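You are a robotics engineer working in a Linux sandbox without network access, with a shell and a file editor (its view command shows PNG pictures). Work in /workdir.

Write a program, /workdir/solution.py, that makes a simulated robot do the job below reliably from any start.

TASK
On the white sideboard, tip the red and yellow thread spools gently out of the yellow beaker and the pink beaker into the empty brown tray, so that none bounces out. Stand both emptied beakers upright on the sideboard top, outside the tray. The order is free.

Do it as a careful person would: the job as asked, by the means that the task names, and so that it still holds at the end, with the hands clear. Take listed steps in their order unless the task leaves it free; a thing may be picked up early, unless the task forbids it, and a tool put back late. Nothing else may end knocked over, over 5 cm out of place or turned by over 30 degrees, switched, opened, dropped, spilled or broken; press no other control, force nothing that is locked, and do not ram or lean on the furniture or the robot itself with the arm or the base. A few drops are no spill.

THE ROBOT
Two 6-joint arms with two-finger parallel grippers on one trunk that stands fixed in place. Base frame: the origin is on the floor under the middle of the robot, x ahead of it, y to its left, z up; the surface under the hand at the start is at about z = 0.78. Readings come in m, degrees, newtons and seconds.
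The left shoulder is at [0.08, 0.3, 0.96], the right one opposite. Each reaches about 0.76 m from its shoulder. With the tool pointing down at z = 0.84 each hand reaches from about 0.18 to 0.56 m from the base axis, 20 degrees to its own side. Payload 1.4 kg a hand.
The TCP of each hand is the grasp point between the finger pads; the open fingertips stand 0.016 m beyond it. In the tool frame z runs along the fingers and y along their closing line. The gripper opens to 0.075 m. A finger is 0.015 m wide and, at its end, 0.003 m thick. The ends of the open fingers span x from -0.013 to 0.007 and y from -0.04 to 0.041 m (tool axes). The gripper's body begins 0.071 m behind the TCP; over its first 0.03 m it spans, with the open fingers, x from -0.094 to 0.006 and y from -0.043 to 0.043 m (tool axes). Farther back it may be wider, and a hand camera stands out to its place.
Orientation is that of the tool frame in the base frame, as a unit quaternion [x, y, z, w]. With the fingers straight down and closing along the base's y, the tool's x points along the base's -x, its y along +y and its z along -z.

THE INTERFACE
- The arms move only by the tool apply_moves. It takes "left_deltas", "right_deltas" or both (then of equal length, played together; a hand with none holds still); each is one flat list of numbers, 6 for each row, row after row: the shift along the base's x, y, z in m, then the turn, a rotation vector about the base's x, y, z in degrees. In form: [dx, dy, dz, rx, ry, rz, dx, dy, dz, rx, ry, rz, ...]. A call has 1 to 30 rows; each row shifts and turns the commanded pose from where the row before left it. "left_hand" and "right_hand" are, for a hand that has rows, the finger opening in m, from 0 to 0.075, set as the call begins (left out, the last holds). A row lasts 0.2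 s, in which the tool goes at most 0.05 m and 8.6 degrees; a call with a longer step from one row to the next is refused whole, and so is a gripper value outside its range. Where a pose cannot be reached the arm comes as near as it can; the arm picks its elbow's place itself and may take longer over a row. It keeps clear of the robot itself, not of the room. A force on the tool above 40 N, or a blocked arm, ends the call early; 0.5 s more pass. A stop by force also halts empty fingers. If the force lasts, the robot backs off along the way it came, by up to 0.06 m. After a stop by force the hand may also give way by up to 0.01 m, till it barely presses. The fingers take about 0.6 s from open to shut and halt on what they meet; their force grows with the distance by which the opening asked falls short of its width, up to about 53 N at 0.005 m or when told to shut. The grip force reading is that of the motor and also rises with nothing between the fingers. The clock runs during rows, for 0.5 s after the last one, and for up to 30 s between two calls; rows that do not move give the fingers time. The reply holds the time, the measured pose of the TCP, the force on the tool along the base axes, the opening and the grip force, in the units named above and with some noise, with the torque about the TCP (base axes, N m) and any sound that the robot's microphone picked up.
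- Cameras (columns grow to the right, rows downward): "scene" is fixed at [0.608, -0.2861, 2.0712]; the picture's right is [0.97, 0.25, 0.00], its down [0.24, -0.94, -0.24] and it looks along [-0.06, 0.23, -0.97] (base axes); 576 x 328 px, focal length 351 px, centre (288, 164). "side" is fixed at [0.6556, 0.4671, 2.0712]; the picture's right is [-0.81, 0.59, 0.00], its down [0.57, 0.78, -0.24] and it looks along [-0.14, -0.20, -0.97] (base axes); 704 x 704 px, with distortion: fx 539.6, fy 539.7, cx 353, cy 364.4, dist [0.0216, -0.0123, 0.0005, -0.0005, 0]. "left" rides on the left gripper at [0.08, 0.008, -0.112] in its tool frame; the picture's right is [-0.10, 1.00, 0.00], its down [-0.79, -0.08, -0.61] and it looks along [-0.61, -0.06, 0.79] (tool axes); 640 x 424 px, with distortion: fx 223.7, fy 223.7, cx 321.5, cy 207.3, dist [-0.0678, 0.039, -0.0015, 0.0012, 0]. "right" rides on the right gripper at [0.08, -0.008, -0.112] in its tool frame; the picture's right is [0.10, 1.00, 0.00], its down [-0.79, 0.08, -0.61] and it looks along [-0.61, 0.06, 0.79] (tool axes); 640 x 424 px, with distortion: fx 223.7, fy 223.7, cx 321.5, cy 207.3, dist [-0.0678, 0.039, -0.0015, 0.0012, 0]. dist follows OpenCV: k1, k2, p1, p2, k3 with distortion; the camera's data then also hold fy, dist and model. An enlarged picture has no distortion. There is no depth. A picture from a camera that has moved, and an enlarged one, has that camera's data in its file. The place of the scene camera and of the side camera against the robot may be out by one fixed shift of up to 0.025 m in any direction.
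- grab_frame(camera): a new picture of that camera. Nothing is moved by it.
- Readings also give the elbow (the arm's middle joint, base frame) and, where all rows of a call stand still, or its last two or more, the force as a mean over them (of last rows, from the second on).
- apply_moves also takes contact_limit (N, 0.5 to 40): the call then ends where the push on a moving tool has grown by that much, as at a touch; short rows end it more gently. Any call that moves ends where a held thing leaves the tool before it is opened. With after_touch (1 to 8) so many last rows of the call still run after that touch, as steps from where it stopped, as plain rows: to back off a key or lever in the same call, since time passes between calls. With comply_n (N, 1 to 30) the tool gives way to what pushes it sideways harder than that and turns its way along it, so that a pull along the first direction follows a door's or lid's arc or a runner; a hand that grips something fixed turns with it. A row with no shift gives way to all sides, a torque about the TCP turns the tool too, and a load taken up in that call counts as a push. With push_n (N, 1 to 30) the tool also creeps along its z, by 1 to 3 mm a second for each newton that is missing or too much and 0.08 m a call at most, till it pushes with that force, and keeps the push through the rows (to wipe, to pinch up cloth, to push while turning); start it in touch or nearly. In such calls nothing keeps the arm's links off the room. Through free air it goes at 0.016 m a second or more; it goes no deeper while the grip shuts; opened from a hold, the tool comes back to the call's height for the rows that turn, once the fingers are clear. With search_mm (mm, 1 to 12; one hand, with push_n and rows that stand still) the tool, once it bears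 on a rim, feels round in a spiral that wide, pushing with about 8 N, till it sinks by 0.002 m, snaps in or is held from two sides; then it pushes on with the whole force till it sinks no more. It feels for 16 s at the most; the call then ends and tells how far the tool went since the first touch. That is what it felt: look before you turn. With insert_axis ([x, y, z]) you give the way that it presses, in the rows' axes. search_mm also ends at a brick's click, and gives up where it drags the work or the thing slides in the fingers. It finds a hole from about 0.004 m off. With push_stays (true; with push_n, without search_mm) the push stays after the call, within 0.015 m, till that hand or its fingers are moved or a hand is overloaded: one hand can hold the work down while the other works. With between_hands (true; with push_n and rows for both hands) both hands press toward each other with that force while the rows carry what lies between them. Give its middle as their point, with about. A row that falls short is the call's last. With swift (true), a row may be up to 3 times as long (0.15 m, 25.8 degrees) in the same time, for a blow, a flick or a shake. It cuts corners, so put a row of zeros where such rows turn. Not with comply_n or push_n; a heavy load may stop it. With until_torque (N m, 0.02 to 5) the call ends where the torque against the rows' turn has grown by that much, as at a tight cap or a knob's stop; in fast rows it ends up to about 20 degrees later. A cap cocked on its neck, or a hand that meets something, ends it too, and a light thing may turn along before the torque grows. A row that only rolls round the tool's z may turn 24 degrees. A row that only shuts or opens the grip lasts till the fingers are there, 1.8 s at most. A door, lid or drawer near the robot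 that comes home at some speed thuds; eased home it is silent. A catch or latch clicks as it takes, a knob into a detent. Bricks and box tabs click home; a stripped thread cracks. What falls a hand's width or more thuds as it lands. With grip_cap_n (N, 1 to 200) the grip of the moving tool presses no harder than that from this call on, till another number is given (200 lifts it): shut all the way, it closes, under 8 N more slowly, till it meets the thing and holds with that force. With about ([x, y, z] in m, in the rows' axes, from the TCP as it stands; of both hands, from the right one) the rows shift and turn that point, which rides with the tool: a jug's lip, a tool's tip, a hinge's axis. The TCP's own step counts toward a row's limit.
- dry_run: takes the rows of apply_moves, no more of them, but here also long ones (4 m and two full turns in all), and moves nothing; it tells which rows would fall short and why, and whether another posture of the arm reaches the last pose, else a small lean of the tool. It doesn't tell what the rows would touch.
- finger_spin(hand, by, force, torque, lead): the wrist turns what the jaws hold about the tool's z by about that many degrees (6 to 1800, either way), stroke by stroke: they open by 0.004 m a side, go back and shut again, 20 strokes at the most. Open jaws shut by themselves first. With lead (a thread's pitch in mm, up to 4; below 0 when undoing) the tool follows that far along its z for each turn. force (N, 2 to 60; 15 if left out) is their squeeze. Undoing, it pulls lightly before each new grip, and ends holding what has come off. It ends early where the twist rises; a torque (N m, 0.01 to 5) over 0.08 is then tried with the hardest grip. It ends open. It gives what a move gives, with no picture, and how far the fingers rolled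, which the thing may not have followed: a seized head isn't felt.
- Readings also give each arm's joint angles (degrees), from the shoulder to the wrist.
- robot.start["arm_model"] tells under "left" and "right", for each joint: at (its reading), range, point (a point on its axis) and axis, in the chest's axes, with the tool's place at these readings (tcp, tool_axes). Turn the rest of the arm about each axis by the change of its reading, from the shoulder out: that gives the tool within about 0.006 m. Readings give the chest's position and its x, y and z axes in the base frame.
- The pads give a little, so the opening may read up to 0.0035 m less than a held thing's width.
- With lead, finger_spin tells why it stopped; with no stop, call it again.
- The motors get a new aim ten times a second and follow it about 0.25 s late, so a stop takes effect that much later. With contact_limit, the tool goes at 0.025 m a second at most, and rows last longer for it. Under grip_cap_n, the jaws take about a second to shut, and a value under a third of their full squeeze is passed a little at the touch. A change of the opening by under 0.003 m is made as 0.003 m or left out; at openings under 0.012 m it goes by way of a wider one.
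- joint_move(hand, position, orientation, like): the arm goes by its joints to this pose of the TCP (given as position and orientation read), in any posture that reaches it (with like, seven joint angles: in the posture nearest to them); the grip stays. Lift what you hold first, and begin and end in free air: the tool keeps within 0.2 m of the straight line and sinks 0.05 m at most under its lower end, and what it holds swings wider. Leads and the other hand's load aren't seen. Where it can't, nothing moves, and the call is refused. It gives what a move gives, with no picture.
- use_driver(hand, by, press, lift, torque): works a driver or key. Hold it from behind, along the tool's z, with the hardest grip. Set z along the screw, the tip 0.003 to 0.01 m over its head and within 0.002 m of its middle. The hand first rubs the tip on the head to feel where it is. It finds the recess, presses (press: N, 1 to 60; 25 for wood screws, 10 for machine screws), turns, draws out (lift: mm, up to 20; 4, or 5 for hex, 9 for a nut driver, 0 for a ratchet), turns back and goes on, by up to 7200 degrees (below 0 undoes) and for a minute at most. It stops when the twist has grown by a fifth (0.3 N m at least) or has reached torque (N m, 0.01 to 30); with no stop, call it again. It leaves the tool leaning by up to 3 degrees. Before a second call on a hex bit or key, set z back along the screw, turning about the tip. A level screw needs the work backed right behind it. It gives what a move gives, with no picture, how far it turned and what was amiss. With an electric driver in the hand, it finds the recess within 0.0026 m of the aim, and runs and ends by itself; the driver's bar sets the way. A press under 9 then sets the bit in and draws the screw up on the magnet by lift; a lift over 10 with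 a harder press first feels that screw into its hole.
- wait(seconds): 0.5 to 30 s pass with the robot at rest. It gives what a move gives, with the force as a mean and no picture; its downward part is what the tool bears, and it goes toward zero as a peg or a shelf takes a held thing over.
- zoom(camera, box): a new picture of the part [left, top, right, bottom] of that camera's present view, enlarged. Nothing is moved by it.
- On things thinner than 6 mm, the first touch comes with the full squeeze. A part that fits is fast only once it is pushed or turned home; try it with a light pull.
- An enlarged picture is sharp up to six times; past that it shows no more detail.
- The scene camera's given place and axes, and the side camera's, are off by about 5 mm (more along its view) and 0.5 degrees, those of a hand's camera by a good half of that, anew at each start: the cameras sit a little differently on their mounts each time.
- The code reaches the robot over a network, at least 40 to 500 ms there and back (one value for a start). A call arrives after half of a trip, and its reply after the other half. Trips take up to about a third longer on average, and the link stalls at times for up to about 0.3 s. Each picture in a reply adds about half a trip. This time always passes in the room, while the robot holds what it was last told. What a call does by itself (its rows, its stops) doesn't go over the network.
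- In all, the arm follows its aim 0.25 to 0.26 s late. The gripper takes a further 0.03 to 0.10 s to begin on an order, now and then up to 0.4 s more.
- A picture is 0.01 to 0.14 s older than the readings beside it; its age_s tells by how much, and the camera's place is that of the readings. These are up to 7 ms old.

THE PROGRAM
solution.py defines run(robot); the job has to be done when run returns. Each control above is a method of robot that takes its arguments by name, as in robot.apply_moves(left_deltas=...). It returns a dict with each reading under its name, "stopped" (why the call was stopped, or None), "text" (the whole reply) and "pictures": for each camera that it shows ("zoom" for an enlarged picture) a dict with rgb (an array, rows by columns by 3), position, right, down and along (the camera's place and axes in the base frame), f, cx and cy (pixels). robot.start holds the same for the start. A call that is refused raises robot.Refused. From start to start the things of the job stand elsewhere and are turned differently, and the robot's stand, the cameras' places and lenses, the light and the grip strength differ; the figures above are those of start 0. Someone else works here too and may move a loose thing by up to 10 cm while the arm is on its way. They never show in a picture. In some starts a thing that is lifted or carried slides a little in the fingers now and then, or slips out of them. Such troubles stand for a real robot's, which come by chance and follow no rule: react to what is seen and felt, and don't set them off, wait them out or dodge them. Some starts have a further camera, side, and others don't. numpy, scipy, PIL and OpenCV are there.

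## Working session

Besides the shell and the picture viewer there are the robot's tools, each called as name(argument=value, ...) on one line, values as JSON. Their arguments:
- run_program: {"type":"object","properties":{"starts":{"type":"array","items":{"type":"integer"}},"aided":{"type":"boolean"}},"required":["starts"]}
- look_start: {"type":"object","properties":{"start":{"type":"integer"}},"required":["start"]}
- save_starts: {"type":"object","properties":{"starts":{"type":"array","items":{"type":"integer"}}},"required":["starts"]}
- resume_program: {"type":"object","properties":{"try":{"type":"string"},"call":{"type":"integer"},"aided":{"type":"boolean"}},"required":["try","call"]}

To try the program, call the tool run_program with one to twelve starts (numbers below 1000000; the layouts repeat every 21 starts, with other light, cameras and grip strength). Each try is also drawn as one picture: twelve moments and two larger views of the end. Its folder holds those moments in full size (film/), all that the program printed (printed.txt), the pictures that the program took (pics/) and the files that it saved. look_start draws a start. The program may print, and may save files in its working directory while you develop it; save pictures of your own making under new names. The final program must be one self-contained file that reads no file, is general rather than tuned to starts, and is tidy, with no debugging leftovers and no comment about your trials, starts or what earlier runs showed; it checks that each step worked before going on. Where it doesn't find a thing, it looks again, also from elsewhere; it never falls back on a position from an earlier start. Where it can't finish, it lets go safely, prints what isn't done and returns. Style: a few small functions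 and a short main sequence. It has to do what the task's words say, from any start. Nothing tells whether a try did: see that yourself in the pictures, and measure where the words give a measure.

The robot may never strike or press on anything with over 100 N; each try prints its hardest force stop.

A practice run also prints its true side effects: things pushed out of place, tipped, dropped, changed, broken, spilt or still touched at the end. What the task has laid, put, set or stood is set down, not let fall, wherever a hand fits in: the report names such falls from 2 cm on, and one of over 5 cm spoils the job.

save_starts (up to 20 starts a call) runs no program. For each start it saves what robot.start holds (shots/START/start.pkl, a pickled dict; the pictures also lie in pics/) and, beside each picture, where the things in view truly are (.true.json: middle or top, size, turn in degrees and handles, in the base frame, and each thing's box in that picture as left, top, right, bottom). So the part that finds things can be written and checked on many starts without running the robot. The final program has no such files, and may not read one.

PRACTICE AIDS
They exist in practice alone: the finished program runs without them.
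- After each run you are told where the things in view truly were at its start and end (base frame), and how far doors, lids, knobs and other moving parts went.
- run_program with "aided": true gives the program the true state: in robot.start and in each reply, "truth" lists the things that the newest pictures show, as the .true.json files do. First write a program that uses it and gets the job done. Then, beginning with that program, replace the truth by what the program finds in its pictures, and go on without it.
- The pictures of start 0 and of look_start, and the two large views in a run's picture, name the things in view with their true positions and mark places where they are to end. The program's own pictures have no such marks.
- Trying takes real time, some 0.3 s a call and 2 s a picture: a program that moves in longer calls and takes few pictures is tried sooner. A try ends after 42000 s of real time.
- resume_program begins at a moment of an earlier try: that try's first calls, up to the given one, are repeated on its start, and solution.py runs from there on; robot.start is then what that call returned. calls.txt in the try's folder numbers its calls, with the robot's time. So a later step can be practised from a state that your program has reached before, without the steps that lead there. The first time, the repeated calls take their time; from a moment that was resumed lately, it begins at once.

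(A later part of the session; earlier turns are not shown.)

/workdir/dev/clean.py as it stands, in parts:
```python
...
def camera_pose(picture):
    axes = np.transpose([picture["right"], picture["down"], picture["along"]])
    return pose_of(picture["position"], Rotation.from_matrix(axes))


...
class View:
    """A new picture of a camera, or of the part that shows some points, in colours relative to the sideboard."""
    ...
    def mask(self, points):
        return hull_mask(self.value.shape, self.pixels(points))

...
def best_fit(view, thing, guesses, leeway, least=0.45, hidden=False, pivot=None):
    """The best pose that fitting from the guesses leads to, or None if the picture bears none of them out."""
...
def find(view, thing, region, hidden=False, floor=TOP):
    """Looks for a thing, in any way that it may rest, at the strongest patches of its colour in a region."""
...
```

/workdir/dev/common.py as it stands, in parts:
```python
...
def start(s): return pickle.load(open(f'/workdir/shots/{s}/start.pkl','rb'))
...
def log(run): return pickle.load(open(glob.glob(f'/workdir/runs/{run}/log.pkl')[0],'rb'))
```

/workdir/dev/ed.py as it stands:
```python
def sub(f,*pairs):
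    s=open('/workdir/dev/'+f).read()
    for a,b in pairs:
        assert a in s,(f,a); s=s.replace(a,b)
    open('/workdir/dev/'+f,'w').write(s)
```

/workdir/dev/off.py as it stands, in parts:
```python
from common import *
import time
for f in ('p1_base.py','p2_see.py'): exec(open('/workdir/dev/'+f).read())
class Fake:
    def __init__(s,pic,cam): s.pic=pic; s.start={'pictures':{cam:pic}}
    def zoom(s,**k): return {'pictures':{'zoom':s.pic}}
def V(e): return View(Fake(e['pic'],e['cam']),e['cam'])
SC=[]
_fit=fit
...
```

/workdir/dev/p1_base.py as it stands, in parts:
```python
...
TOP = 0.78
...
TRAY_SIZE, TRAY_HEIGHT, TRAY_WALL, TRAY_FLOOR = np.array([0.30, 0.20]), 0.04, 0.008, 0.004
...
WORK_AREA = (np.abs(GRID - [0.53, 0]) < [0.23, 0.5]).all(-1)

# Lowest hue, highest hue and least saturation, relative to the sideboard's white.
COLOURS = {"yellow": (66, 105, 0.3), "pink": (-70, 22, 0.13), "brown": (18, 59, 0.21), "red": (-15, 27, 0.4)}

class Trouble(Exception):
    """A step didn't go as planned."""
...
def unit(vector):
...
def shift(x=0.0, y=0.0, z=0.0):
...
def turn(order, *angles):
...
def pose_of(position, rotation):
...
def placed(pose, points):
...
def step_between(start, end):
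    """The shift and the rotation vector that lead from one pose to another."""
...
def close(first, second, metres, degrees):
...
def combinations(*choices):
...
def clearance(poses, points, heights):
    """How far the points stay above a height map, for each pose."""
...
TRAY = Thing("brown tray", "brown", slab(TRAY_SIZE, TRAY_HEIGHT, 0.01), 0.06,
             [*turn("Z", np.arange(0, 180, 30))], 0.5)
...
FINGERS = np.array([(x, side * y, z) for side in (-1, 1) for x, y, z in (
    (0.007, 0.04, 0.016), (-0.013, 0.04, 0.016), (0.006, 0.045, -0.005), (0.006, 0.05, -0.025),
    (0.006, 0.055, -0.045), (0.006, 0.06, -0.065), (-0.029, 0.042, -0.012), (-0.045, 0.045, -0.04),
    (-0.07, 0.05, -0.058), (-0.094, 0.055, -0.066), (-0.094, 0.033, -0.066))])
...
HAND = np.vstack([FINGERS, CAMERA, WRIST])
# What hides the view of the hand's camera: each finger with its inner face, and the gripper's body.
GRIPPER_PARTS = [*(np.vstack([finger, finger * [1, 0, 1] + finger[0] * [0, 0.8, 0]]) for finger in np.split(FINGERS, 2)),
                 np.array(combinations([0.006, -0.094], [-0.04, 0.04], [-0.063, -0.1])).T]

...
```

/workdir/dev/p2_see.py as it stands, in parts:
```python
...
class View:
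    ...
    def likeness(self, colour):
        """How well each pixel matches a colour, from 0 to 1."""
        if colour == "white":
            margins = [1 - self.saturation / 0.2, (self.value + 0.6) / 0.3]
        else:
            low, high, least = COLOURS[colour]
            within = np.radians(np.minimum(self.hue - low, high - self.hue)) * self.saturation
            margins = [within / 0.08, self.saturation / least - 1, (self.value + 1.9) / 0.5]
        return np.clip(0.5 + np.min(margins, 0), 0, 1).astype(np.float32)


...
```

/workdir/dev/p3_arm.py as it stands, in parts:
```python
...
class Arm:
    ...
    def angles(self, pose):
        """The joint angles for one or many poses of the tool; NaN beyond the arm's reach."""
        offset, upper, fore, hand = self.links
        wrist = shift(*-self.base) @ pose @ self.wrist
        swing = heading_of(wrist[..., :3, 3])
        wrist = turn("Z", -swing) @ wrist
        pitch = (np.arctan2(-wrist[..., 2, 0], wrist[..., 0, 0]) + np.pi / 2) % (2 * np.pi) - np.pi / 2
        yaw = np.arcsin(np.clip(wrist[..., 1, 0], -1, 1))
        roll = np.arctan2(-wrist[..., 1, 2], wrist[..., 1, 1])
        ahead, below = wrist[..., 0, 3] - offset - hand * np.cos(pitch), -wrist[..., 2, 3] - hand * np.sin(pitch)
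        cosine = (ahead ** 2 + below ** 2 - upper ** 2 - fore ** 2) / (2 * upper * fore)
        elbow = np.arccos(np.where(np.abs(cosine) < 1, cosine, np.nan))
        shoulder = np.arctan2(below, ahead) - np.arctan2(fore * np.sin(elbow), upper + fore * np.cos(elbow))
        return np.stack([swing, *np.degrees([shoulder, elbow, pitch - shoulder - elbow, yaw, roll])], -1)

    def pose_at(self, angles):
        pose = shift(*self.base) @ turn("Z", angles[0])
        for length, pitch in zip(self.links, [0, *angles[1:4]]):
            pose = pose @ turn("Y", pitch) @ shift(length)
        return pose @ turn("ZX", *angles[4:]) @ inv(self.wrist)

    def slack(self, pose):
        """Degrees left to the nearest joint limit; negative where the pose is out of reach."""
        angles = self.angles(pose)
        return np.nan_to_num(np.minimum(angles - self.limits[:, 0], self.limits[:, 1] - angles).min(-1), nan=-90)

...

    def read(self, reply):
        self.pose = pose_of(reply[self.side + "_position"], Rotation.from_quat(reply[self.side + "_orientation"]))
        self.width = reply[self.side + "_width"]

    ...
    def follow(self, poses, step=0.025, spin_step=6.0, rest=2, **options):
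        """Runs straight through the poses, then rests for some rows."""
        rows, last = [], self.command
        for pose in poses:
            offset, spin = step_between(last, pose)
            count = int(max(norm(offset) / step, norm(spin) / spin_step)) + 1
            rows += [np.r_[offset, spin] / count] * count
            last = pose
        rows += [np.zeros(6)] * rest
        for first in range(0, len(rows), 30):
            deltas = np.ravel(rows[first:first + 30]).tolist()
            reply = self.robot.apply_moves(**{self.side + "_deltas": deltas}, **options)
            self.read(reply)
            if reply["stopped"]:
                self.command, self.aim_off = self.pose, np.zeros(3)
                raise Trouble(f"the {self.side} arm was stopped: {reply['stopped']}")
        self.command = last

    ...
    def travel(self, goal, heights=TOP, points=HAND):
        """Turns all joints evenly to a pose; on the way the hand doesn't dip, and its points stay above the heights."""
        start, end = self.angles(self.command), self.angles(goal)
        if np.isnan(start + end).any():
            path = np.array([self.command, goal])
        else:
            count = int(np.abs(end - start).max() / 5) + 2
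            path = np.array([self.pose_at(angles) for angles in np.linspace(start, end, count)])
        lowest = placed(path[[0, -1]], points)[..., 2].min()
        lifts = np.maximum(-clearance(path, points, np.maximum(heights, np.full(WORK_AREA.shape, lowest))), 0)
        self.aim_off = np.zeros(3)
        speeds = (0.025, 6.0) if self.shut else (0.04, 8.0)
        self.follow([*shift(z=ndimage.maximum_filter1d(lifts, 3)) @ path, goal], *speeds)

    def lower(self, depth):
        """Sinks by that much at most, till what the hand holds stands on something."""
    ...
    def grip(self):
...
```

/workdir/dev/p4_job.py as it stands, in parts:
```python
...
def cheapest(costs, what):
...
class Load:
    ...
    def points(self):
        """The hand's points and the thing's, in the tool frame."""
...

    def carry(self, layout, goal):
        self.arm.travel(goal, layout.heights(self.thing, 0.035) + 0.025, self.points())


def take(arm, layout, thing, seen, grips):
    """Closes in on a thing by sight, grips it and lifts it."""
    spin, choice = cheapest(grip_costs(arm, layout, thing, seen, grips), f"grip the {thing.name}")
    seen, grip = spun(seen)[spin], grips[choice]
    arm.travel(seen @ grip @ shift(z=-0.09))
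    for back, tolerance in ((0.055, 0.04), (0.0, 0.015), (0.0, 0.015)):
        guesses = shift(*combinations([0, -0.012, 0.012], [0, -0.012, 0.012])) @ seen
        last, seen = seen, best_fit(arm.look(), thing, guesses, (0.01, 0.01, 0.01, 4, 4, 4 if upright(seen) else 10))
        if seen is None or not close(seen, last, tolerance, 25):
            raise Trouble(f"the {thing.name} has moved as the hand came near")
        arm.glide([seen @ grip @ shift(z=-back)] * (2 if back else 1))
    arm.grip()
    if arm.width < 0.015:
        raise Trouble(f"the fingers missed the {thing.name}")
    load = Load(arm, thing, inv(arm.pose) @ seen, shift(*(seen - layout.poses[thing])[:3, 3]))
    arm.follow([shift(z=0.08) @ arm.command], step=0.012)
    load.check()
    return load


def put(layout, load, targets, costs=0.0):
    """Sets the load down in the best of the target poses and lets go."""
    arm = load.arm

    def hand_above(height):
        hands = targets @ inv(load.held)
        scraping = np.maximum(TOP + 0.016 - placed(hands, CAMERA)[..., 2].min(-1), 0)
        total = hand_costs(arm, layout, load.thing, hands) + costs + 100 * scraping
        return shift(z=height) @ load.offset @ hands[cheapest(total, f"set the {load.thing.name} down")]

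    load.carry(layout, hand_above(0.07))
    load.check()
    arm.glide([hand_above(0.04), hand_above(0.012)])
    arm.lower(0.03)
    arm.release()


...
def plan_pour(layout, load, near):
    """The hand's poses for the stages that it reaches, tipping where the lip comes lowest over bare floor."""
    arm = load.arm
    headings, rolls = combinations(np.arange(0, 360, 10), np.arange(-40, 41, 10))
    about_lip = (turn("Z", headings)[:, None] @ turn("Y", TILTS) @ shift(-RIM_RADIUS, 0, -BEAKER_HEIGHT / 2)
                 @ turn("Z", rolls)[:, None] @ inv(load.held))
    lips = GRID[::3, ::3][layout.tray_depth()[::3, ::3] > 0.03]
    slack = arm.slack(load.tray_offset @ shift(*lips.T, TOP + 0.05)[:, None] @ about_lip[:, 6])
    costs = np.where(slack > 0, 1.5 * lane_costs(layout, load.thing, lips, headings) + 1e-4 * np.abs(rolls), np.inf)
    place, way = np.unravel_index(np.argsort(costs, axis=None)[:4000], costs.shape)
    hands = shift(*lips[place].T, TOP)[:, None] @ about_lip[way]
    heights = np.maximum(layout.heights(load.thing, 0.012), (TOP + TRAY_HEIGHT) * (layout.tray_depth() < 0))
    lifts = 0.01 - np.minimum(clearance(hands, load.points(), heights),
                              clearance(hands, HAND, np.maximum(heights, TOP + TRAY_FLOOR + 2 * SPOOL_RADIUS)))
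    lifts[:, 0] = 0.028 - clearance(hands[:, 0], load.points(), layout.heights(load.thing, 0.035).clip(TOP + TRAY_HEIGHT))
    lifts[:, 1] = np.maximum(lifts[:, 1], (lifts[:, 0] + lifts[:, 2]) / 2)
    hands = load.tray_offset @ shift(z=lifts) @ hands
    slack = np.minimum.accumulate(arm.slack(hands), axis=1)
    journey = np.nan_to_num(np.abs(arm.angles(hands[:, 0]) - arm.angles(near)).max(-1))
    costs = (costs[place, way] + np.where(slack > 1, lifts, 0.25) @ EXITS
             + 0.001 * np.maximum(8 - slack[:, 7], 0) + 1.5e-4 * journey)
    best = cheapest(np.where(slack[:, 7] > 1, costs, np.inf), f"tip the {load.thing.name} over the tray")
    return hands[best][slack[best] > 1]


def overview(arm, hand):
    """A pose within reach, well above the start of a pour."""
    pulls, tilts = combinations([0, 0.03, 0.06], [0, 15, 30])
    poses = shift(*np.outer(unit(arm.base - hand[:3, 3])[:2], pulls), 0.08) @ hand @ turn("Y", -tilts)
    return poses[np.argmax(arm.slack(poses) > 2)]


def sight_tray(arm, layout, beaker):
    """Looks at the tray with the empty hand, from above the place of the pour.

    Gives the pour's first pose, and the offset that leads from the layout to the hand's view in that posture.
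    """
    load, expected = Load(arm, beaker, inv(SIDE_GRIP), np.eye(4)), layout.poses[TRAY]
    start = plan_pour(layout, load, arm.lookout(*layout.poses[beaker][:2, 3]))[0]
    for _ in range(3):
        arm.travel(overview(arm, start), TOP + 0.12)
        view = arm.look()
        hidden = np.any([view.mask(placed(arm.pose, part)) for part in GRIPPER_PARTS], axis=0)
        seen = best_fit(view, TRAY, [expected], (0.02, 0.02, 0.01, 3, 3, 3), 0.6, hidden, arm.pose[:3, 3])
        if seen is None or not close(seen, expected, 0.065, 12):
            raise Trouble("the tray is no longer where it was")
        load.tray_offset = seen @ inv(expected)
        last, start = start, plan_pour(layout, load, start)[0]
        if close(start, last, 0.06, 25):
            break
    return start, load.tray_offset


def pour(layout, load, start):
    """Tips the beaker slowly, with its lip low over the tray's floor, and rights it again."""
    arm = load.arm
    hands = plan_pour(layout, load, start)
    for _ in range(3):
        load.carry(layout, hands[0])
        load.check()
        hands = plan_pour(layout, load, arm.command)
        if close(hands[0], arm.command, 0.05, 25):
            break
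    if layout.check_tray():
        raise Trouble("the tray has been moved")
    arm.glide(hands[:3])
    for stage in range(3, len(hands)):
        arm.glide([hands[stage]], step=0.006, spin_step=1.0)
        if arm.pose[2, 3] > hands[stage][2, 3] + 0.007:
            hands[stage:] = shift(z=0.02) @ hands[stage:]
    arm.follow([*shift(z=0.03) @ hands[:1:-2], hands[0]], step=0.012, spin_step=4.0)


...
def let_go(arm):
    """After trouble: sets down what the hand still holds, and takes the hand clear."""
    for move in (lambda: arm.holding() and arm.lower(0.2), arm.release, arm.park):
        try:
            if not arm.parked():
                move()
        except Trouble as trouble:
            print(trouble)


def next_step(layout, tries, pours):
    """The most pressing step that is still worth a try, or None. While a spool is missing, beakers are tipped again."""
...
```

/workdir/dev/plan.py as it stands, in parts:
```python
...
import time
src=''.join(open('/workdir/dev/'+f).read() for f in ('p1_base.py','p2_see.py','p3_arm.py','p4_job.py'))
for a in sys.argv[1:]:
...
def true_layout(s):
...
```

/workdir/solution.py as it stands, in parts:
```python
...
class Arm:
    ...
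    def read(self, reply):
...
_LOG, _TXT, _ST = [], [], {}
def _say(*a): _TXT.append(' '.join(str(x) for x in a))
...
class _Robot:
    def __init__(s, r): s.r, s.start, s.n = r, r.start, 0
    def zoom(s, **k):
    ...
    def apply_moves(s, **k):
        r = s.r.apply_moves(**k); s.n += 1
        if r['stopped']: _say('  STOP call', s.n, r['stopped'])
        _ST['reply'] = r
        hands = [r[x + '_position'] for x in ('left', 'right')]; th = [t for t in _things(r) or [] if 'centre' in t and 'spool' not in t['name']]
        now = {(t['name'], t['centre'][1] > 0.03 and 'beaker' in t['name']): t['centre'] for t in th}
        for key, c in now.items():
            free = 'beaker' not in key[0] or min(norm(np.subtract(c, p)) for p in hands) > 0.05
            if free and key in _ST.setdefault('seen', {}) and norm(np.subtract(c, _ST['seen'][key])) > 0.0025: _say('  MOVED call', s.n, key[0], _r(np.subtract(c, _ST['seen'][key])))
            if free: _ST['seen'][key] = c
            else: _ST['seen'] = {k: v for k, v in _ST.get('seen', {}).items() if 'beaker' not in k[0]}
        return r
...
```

View /workdir/dev/t.png

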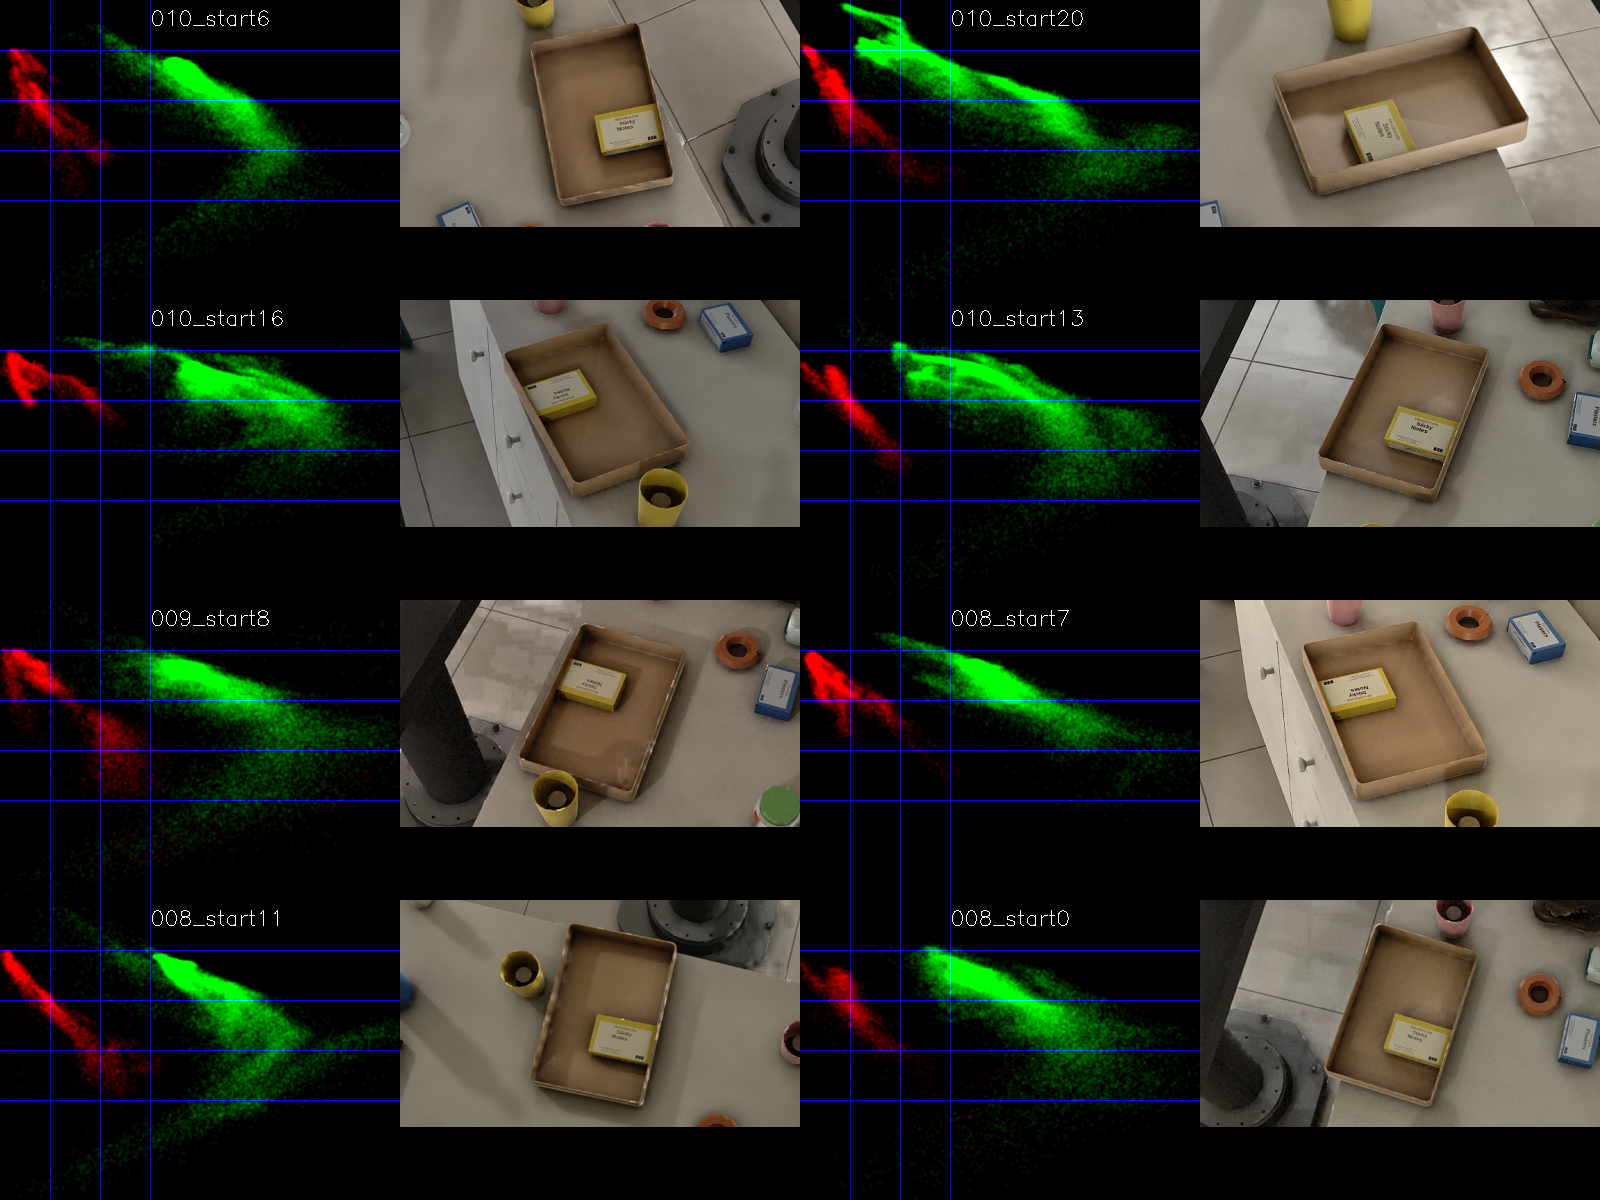

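```bash
cd /workdir/dev && cat > br3.py <<'E'
import sys
from off import *
import off
def old(s,colour): return _lk(s,colour)
_lk=View.likeness
def mk(a,b,lo,hi):
    def lk(s,colour):
        if colour!='brown': return _lk(s,colour)
        least=np.clip(a-b*s.value,lo,hi)
        within=np.radians(np.minimum(s.hue-18,59-s.hue))*s.saturation
        return np.clip(0.5+np.min([within/0.08*0.21/np.minimum(least,0.21),s.saturation/least-1,(s.value+1.9)/0.5],0),0,1).astype(np.float32)
    return lk
variants=[old,mk(.1,.22,.09,.33),mk(.12,.2,.1,.28),mk(.13,.15,.1,.25)]
res={}
for r in sorted(glob.glob('/workdir/runs/*/log.pkl')):
    name=r.split('/')[-2]
    if name<'008' or name>'011': continue
    L=pickle.load(open(r,'rb')); n={}
    for i,e in enumerate(L):
        f=[f for f in e['fits'] if f[0]=='brown tray']; tr=[t for t in e['truth'] or [] if 'tray' in t['name']]
        if not f or not tr or e['tag'] not in('fixed_views/all_views','tray_in/note_things','look/sight_tray','fixed_views/check_tray'): continue
        key=(e['tag'],e['cam'] if e['cam'] in('scene','side') else 'hand'); n[key]=n.get(key,0)+1
        if n[key]>2: continue
        v=V(e); T=shift(*tr[0]['centre'])@turn('Z',tr[0]['yaw']); row=[]
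        for lk in variants:
            View.likeness=lk; SC.clear()
            if e['tag'].startswith('fixed'): p=find(v,TRAY,WORK_AREA)
            elif key[1]!='hand': p=best_fit(v,TRAY,[f[0][1] if f[0][1] is not None else T],(0.01,0.01,*v.doubt,3))
            else:
                st=start(int(name.split('start')[1])); tool=pose_of(st[e['cam']+'_position'],Rotation.from_quat(st[e['cam']+'_orientation'])); P=camera_pose(v.picture)@inv(inv(tool)@camera_pose(st['pictures'][e['cam']]))
                hid=np.any([v.mask(placed(P,part)) for part in GRIPPER_PARTS],axis=0)
                p=best_fit(v,TRAY,[T],(0.02,0.02,0.01,3,3,3),0.3,hid,P[:3,3])
            row.append((max([s for _,s in SC],default=0),np.full(3,np.nan) if p is None else (p-T)[:3,3]))
        res.setdefault(key,[]).append(row)
        if max(x[0] for x in row)-min(x[0] for x in row)>0.15: print(name,i,key,*[f'{x[0]:.2f} {(x[1]*1000).round()}' for x in row])
for k,rows in res.items():
    print(k,len(rows))
    for j in range(len(variants)):
        s=np.array([r[j][0] for r in rows]); E=np.array([r[j][1] for r in rows])*1000
        print('  ',j,np.percentile(s,[0,10,50]).round(2),'err mean',np.nanmean(E,0).round(1),'sd',np.nanstd(E,0).round(1),'none',np.isnan(E[:,0]).sum())
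E
python3 br3.py
```

```text
008_start11 1 ('tray_in/note_things', 'scene') 0.68 [  3. -12.  -2.] 0.86 [  2. -13.  -1.] 0.83 [  2. -13.  -2.] 0.82 [  2. -12.  -1.]
008_start11 12 ('tray_in/note_things', 'scene') 0.69 [  4. -12.  -1.] 0.89 [  2. -13.  -2.] 0.88 [  2. -13.  -2.] 0.86 [  3. -13.  -1.]
008_start3 3 ('tray_in/note_things', 'side') 0.80 [ 3. -5.  8.] 0.96 [ 3. -7.  8.] 0.92 [ 3. -6.  8.] 0.87 [ 3. -6.  8.]
008_start7 1 ('tray_in/note_things', 'scene') 0.74 [ 4. 11.  7.] 0.94 [ 2.  9. 11.] 0.93 [ 2.  9. 10.] 0.91 [ 2.  8. 10.]
008_start7 4 ('tray_in/note_things', 'scene') 0.70 [ 4. 11.  7.] 0.94 [ 2.  8. 11.] 0.92 [ 2.  8. 11.] 0.90 [ 2.  8. 10.]
009_start12 3 ('tray_in/note_things', 'side') 0.74 [ 1. -9. -5.] 0.98 [ 0. -8. -3.] 0.96 [ 0. -8. -4.] 0.93 [ 1. -8. -4.]
009_start12 19 ('tray_in/note_things', 'side') 0.77 [ 1. -7. -3.] 0.97 [ 0. -8. -4.] 0.95 [ 0. -8. -4.] 0.95 [ 0. -8. -4.]
009_start6 15 ('tray_in/note_things', 'scene') 0.73 [1. 9. 2.] 0.90 [1. 9. 4.] 0.88 [1. 9. 3.] 0.85 [1. 9. 3.]
009_start6 16 ('fixed_views/all_views', 'side') 0.79 [15. -1.  0.] 0.97 [13. -1.  4.] 0.97 [13. -1.  3.] 0.96 [13. -1.  3.]
009_start6 17 ('tray_in/note_things', 'side') 0.70 [14. -2.  3.] 0.94 [12. -2.  9.] 0.92 [12. -2.  9.] 0.90 [12. -2.  9.]
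009_start6 36 ('fixed_views/all_views', 'side') 0.82 [15. -1.  0.] 0.98 [13. -1.  4.] 0.98 [13. -1.  4.] 0.97 [13. -1.  3.]
009_start6 37 ('tray_in/note_things', 'side') 0.65 [14. -2.  3.] 0.93 [12. -2.  9.] 0.91 [12. -2.  9.] 0.90 [12. -2.  9.]
009_start8 1 ('tray_in/note_things', 'scene') 0.54 [ 3. 12.  1.] 0.78 [ 3. 12.  2.] 0.73 [ 3. 12.  2.] 0.60 [ 3. 12.  2.]
009_start8 14 ('fixed_views/all_views', 'scene') 0.68 [ 3. 11.  1.] 0.83 [ 1. 14. -0.] 0.77 [ 2. 13.  1.] 0.73 [ 2. 11.  1.]
009_start8 15 ('tray_in/note_things', 'scene') 0.57 [ 3. 12.  1.] 0.79 [ 3. 12.  3.] 0.69 [ 3. 12.  2.] 0.61 [ 3. 12.  2.]
010_start16 1 ('tray_in/note_things', 'scene') 0.71 [-0.  6. -4.] 0.93 [ 0.  7. -4.] 0.92 [ 0.  7. -5.] 0.91 [ 0.  7. -5.]
010_start16 2 ('look/sight_tray', 'hand') 0.68 [ 18. -24.  10.] 0.99 [ 17. -24.  11.] 0.99 [ 17. -24.  11.] 0.99 [ 17. -24.  11.]
010_start16 9 ('fixed_views/check_tray', 'scene') 0.58 [-2.  6. -2.] 0.39 [nan nan nan] 0.76 [-1.  6. -1.] 0.75 [-1.  6. -2.]
010_start16 15 ('tray_in/note_things', 'scene') 0.70 [ 0.  6. -4.] 0.92 [ 0.  7. -4.] 0.91 [ 0.  7. -5.] 0.90 [ 0.  7. -4.]
010_start2 2 ('look/sight_tray', 'hand') 0.63 [-8. -3. -5.] 0.93 [-9. -3. -3.] 0.93 [-9. -3. -4.] 0.93 [-9. -3. -4.]
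010_start20 0 ('fixed_views/all_views', 'scene') 0.73 [ -9. -24.  -0.] 0.98 [ -8. -23.   2.] 0.97 [ -9. -24.   1.] 0.97 [ -8. -23.   1.]
010_start20 1 ('tray_in/note_things', 'scene') 0.60 [ -8. -16.   8.] 0.88 [ -8. -16.   8.] 0.87 [ -8. -16.   8.] 0.83 [ -8. -16.   8.]
010_start20 3 ('fixed_views/all_views', 'scene') 0.73 [ -8. -23.   1.] 0.98 [ -8. -23.   2.] 0.98 [ -8. -23.   2.] 0.97 [ -8. -22.   2.]
010_start20 4 ('tray_in/note_things', 'scene') 0.64 [ -8. -16.   8.] 0.88 [ -8. -15.   9.] 0.89 [ -8. -15.   9.] 0.86 [ -8. -15.   9.]
010_start20 39 ('fixed_views/check_tray', 'scene') 0.72 [ -8. -24.  -0.] 0.92 [ -8. -22.   2.] 0.91 [ -9. -22.   1.] 0.92 [ -8. -22.   2.]
010_start20 41 ('fixed_views/check_tray', 'scene') 0.74 [ -7. -22.   2.] 0.98 [ -7. -22.   2.] 0.98 [ -7. -23.   1.] 0.98 [ -7. -22.   2.]
010_start6 2 ('look/sight_tray', 'hand') 0.62 [11. -9.  2.] 0.83 [ 9. -9.  5.] 0.84 [ 9. -9.  5.] 0.83 [ 9. -9.  4.]
('fixed_views/all_views', 'scene') 40
   0 [0.68 0.74 0.86] err mean [ 1.3  2.1 -0.3] sd [7.8 9.2 0.8] none 0
   1 [0.83 0.86 0.92] err mean [1.  2.2 0.1] sd [7.7 9.2 1.1] none 0
   2 [0.77 0.86 0.91] err mean [ 1.   2.2 -0. ] sd [7.8 9.2 1.1] none 0
   3 [0.73 0.85 0.9 ] err mean [1.2 2.1 0.1] sd [7.7 9.1 1.1] none 0
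('tray_in/note_things', 'scene') 40
   0 [0.54 0.68 0.84] err mean [1.2 2.3 0.5] sd [7.5 8.2 3.6] none 0
   1 [0.78 0.87 0.93] err mean [0.7 2.5 2.1] sd [7.3 7.9 3.8] none 0
   2 [0.69 0.86 0.91] err mean [0.8 2.5 1.7] sd [7.4 8.  3.9] none 0
   3 [0.6  0.84 0.9 ] err mean [0.9 2.4 1.8] sd [7.4 7.9 3.8] none 0
('fixed_views/check_tray', 'scene') 40
   0 [0.26 0.6  0.83] err mean [ 1.1  1.9 -0.4] sd [7.9 9.2 1. ] none 2
   1 [0.28 0.66 0.89] err mean [0.9 2.1 0.2] sd [7.9 9.2 1.2] none 3
   2 [0.3  0.71 0.89] err mean [ 0.8  2.2 -0.2] sd [7.9 9.3 1.1] none 2
   3 [0.29 0.71 0.89] err mean [1.  2.2 0.1] sd [7.8 9.  1.1] none 2
('fixed_views/all_views', 'side') 5
   0 [0.79 0.79 0.82] err mean [ 7.5 -5.  -0.2] sd [6.4 4.2 1.9] none 0
   1 [0.91 0.92 0.94] err mean [ 6.2 -5.7  1.3] sd [5.7 3.9 3.7] none 0
   2 [0.91 0.91 0.92] err mean [ 6.2 -5.8  1. ] sd [5.7 4.4 3.2] none 0
   3 [0.91 0.91 0.93] err mean [ 6.4 -4.5  1.6] sd [5.6 3.  3.2] none 0
('tray_in/note_things', 'side') 5
   0 [0.65 0.67 0.74] err mean [ 6.7 -4.8  1.4] sd [5.9 2.9 4.6] none 0
   1 [0.93 0.93 0.96] err mean [ 5.4 -5.5  3.9] sd [5.1 2.5 6.1] none 0
   2 [0.91 0.91 0.92] err mean [ 5.5 -5.5  3.6] sd [5.2 2.7 6.1] none 0
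   3 [0.87 0.88 0.9 ] err mean [ 5.5 -5.5  3.6] sd [5.1 2.6 6.1] none 0
('fixed_views/check_tray', 'side') 1
   0 [0.8 0.8 0.8] err mean [-0.5 -2.  -1.6] sd [0. 0. 0.] none 0
   1 [0.92 0.92 0.92] err mean [-0.6 -0.9  0.5] sd [0. 0. 0.] none 0
   2 [0.92 0.92 0.92] err mean [-0.5 -1.1  0.1] sd [0. 0. 0.] none 0
   3 [0.88 0.88 0.88] err mean [-0.4 -1.1  0.1] sd [0. 0. 0.] none 0
('look/sight_tray', 'hand') 16
   0 [0.59 0.62 0.87] err mean [ 1.5 -3.4 -1.8] sd [7.4 7.9 5.2] none 0
   1 [0.59 0.86 0.96] err mean [ 0.5 -3.2 -0.3] sd [7.3 7.9 5.2] none 0
   2 [0.61 0.85 0.95] err mean [ 0.7 -3.2 -0.6] sd [7.2 7.9 5.2] none 0
   3 [0.6  0.83 0.95] err mean [ 0.8 -3.2 -0.6] sd [7.2 7.9 5.3] none 0
```

```bash
cd /workdir/dev && python3 -c "
import sys; sys.argv=['x']
exec(open('plan.py').read().split(\"if __name__\")[0])
for s in (20,0,7):
    arms,lay=true_layout(s)
    for a in arms: print(s,a.side,a.limits.round(1).tolist(), a.links.round(3), a.base.round(3))
print(start(20)['arm_model']['left']['range'], start(20)['arm_model']['left']['at'])
"; cat ../runs/013_start20/solution.py | tail -25
```

```text
20 left [[-173.0, 148.0], [-178.0, 28.0], [10.0, 161.2], [-74.2, 101.8], [-88.0, 88.0], [-118.0, 118.0]] [0.02  0.264 0.252 0.074] [0.06 0.3  0.96]
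20 right [[-148.0, 173.0], [-178.0, 28.0], [10.0, 161.2], [-74.2, 101.8], [-88.0, 88.0], [-118.0, 118.0]] [0.02  0.264 0.252 0.074] [ 0.06 -0.3   0.96]
0 left [[-173.0, 148.0], [-178.0, 28.0], [10.0, 161.3], [-74.2, 101.8], [-88.0, 88.0], [-118.0, 118.0]] [0.02  0.264 0.252 0.074] [0.06 0.3  0.96]
0 right [[-148.0, 173.0], [-178.0, 28.0], [10.0, 161.3], [-74.2, 101.8], [-88.0, 88.0], [-118.0, 118.0]] [0.02  0.264 0.252 0.074] [ 0.06 -0.3   0.96]
7 left [[-173.0, 148.0], [-178.0, 28.0], [10.0, 161.3], [-74.2, 101.8], [-88.0, 88.0], [-118.0, 118.0]] [0.02  0.264 0.252 0.074] [0.06 0.3  0.96]
7 right [[-148.0, 173.0], [-178.0, 28.0], [10.0, 161.3], [-74.2, 101.8], [-88.0, 88.0], [-118.0, 118.0]] [0.02  0.264 0.252 0.074] [ 0.06 -0.3   0.96]
[[-148.0, 173.0], [-88.0, 118.0], [0.0, 0.0], [2.0, 175.0], [-88.0, 88.0], [2.0, 178.0], [-118.0, 118.0]] [0.27, 26.66, 0.0, 93.31, 59.77, 90.29, -0.32]
_run0 = run
def run(robot):
    _ST['robot'] = _Robot(robot)
    try: _run0(_ST['robot'])
    except Exception: _say(_tb.format_exc()); print('CRASH', _TXT[-1][-300:])
    open('log.txt', 'w').write('\n'.join(_TXT) + '\n'); _pk.dump(_LOG, open('log.pkl', 'wb'))

def run(robot):
    _ST['robot'] = r = _Robot(robot)
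    arm = Arm(r, 'left')
    def am(**k):
        x = _Robot.apply_moves(r, **k); print('CALL', len(k['left_deltas']) // 6, [l for l in x['text'].split('\n') if not l.startswith(('left_', 'right_', 'chest', 'clock', 'left joints allow'))], x['stopped']); return x
    r.apply_moves = am
    def go(*poses):
        arm.follow(poses); print('slack', arm.slack(np.array(poses)).round(), 'lag', _r((arm.pose - arm.command)[:3, 3]), step_between(arm.command, arm.pose)[1].round(), arm.angles(arm.pose).round())
    home = shift(0, 0, 0.08) @ arm.pose
    go(home)
    go(shift(0.22) @ home, home)
    go(shift(0.14) @ home)
    go(shift(0.16) @ home)
    go(shift(0.18) @ home)
    go(shift(0.22) @ home)
    go(home)
    go(home @ turn('Z', 135))
    go(home)
```

```bash
cd /workdir/dev && cat > e1.py <<'E'
from ed import sub
sub('p1_base.py',
('''# Lowest hue, highest hue and least saturation, relative to the sideboard's white.
COLOURS = {"yellow": (66, 105, 0.3), "pink": (-70, 22, 0.13), "brown": (18, 59, 0.21), "red": (-15, 27, 0.4)}''',
'''# Lowest and highest hue, and the least saturation in the light and in the shade, relative to the sideboard's white.
COLOURS = {"yellow": (66, 105, 0.3, 0.3), "pink": (-70, 22, 0.13, 0.13), "brown": (18, 59, 0.1, 0.29),
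           "red": (-15, 27, 0.4, 0.4)}'''),
('''# What hides the view of the hand's camera: each finger with its inner face, and the gripper's body.
GRIPPER_PARTS = [*(np.vstack([finger, finger * [1, 0, 1] + finger[0] * [0, 0.8, 0]]) for finger in np.split(FINGERS, 2)),
''','''# What hides the view of the hand's camera: each finger with its inner face, and the gripper's body.
GRIPPER_PARTS = [*(np.vstack([side, side * [1, 0, 1] + side[0] * [0, 0.8, 0]]) for side in np.split(FINGERS, 2)),
'''))
sub('p2_see.py',
('''            low, high, least = COLOURS[colour]
            within = np.radians(np.minimum(self.hue - low, high - self.hue)) * self.saturation
            margins = [within / 0.08, self.saturation / least - 1, (self.value + 1.9) / 0.5]''',
'''            low, high, in_light, in_shade = COLOURS[colour]
            least = np.interp(self.value, [-0.85, 0.1], [in_shade, in_light])
            within = np.radians(np.minimum(self.hue - low, high - self.hue)) * self.saturation
            margins = [within / np.minimum(0.08, 0.4 * least), self.saturation / least - 1, (self.value + 1.9) / 0.5]'''))
sub('p3_arm.py',
('"""The joint angles for one or many poses of the tool; NaN beyond the arm\'s reach."""','"""The joint angles for one or many poses of the tool."""'),
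('np.arccos(np.where(np.abs(cosine) < 1, cosine, np.nan))','np.arccos(np.clip(cosine, -1, 1))'),
('''        pose = shift(*self.base) @ turn("Z", angles[0])
        for length, pitch in zip(self.links, [0, *angles[1:4]]):
            pose = pose @ turn("Y", pitch) @ shift(length)
        return pose @ turn("ZX", *angles[4:]) @ inv(self.wrist)
''','''        swing, *pitches, yaw, roll = angles.T
        pose = shift(*self.base) @ turn("Z", swing)
        for length, pitch in zip(self.links, [0, *pitches]):
            pose = pose @ turn("Y", pitch) @ shift(length)
        return pose @ turn("ZX", yaw, roll) @ inv(self.wrist)

    def within_reach(self, poses):
        """The poses, with each joint kept a little off its ends."""
        return self.pose_at(np.clip(self.angles(poses), *(self.limits + [1, -1]).T))
'''),
('np.nan_to_num(np.minimum(angles - self.limits[:, 0], self.limits[:, 1] - angles).min(-1), nan=-90)','np.minimum(angles - self.limits[:, 0], self.limits[:, 1] - angles).min(-1)'),
('''        for pose in poses:
            offset, spin = step_between(last, pose)''','''        for pose in map(self.within_reach, poses):
            offset, spin = step_between(last, pose)'''),
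('''            if reply["stopped"]:
                self.command, self.aim_off = self.pose, np.zeros(3)
                raise Trouble(f"the {self.side} arm was stopped: {reply['stopped']}")''',
'''            if reply["stopped"] or "short by" in reply["text"]:
                self.command, self.aim_off = self.pose, np.zeros(3)
                raise Trouble(f"the {self.side} arm was stopped: {reply['stopped'] or 'out of reach'}")'''),
('''        if np.isnan(start + end).any():
            path = np.array([self.command, goal])
        else:
            count = int(np.abs(end - start).max() / 5) + 2
            path = np.array([self.pose_at(angles) for angles in np.linspace(start, end, count)])
        lowest = placed(path[[0, -1]], points)[..., 2].min()
        lifts = np.maximum(-clearance(path, points, np.maximum(heights, np.full(WORK_AREA.shape, lowest))), 0)
        self.aim_off = np.zeros(3)
        speeds = (0.025, 6.0) if self.shut else (0.04, 8.0)
        self.follow([*shift(z=ndimage.maximum_filter1d(lifts, 3)) @ path, goal], *speeds)
''','''        path = self.pose_at(np.linspace(start, end, int(np.abs(end - start).max() / 5) + 2))
        heights = np.maximum(heights, np.full(WORK_AREA.shape, placed(path[[0, -1]], points)[..., 2].min()))
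        for _ in range(3):
            lifts = ndimage.maximum_filter1d(np.maximum(-clearance(path, points, heights), 0), 3)
            path = self.within_reach(shift(z=lifts) @ path)
        self.aim_off = np.zeros(3)
        self.follow([*path, goal], *(0.025, 6.0) if self.shut else (0.04, 8.0))
'''),
('''    def read(self, reply):''','''    def in_sight(self, poses, points):
        """The share of the points that the hand's camera sees past the gripper, from each pose."""
        local = placed(inv(poses @ self.mount), points)
        across, down = np.moveaxis(local[..., :2] / np.maximum(local[..., 2:], 0.01), -1, 0)
        return ((np.abs(across) < 1.3) & (np.abs(down) < 0.85) & ((down < -0.12) | (np.abs(across) > 0.75))).mean(-1)

    def read(self, reply):'''))
sub('p4_job.py',
('''    arm.grip()
    if arm.width < 0.015:''','''    if not close(arm.pose, seen @ grip, 0.012, 10):
        raise Trouble(f"the hand has not reached the {thing.name}")
    arm.grip()
    if arm.width < 0.015:'''),
('arm.lower(0.03)','arm.lower(0.06)'),
('np.nan_to_num(np.abs(arm.angles(hands[:, 0]) - arm.angles(near)).max(-1))','np.abs(arm.angles(hands[:, 0]) - arm.angles(near)).max(-1)'),
('''    lifts[:, 0] = 0.028 - clearance(hands[:, 0], load.points(), layout.heights(load.thing, 0.035).clip(TOP + TRAY_HEIGHT))
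''','''    lifts[:, 0] = 0.003 - clearance(hands[:, 0], load.points(), load.carrying_heights(layout))
'''),
('''    def carry(self, layout, goal):
        self.arm.travel(goal, layout.heights(self.thing, 0.035) + 0.025, self.points())
''','''    def carrying_heights(self, layout):
        return layout.heights(self.thing, 0.035).clip(TOP + TRAY_HEIGHT) + 0.025

    def carry(self, layout, goal):
        self.arm.travel(goal, self.carrying_heights(layout), self.points())
'''),
('''def overview(arm, hand):
    """A pose within reach, well above the start of a pour."""
    pulls, tilts = combinations([0, 0.03, 0.06], [0, 15, 30])
    poses = shift(*np.outer(unit(arm.base - hand[:3, 3])[:2], pulls), 0.08) @ hand @ turn("Y", -tilts)
    return poses[np.argmax(arm.slack(poses) > 2)]
''','''def overview(arm, tray, hand):
    """A pose above the start of a pour, in much the same posture, from which the tray's rim is well in sight."""
    x, y, tilts = combinations(np.linspace(-0.09, 0.09, 7), np.linspace(-0.09, 0.09, 7), np.arange(-30, 31, 10))
    poses = shift(x, y, 0.08) @ hand @ turn("Y", tilts)
    corners = placed(tray, TRAY.shape[-16::4])
    hidden = 1 - arm.in_sight(poses, np.vstack(np.linspace(corners, np.roll(corners, 1, 0), 12, endpoint=False)))
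    costs = np.maximum(hidden, 0.25) + norm(arm.angles(poses) - arm.angles(hand), axis=-1) / 200
    return poses[cheapest(np.where(arm.slack(poses) > 2, costs, np.inf), "look at the tray")]
'''),
('overview(arm, start)','overview(arm, expected, start)'),
('''    arm.follow([*shift(z=0.03) @ hands[:1:-2], hands[0]], step=0.012, spin_step=4.0)
''','''    arm.follow([*shift(z=0.015) @ hands[:1:-2], hands[0]], step=0.012, spin_step=4.0)
'''),
('''        except Trouble as trouble:
            print(trouble)


def next''','''        except (Trouble, arm.robot.Refused) as trouble:
            print(trouble)


def next'''),
('''        except Trouble as trouble:
            print(trouble)
            for arm''','''        except (Trouble, robot.Refused) as trouble:
            print(trouble)
            for arm'''))
sub('tail.py',("s.r, s.start, s.n = r, r.start, 0","s.r, s.start, s.n, s.Refused = r, r.start, 0, r.Refused"),
("        _ST['reply'] = r\n","        if 'short by' in r['text']: _say('  STOP SHORT call', s.n, [l for l in r['text'].split('\\n') if 'short by' in l])\n        _ST['reply'] = r\n"))
E
python3 e1.py && sh build.sh && python3 plan.py -q && python3 exam.py 009 010 | tail -12; grep -n "short by" -r ../runs/011_start20/printed.txt ../runs/012_start20/printed.txt | head -3 | cut -c1-400
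```

```text
953 clean.py
mean lip 0.0436 max 0.0594
bad 0 of 144 scores [1.03 1.05 1.08] 0.35s
```

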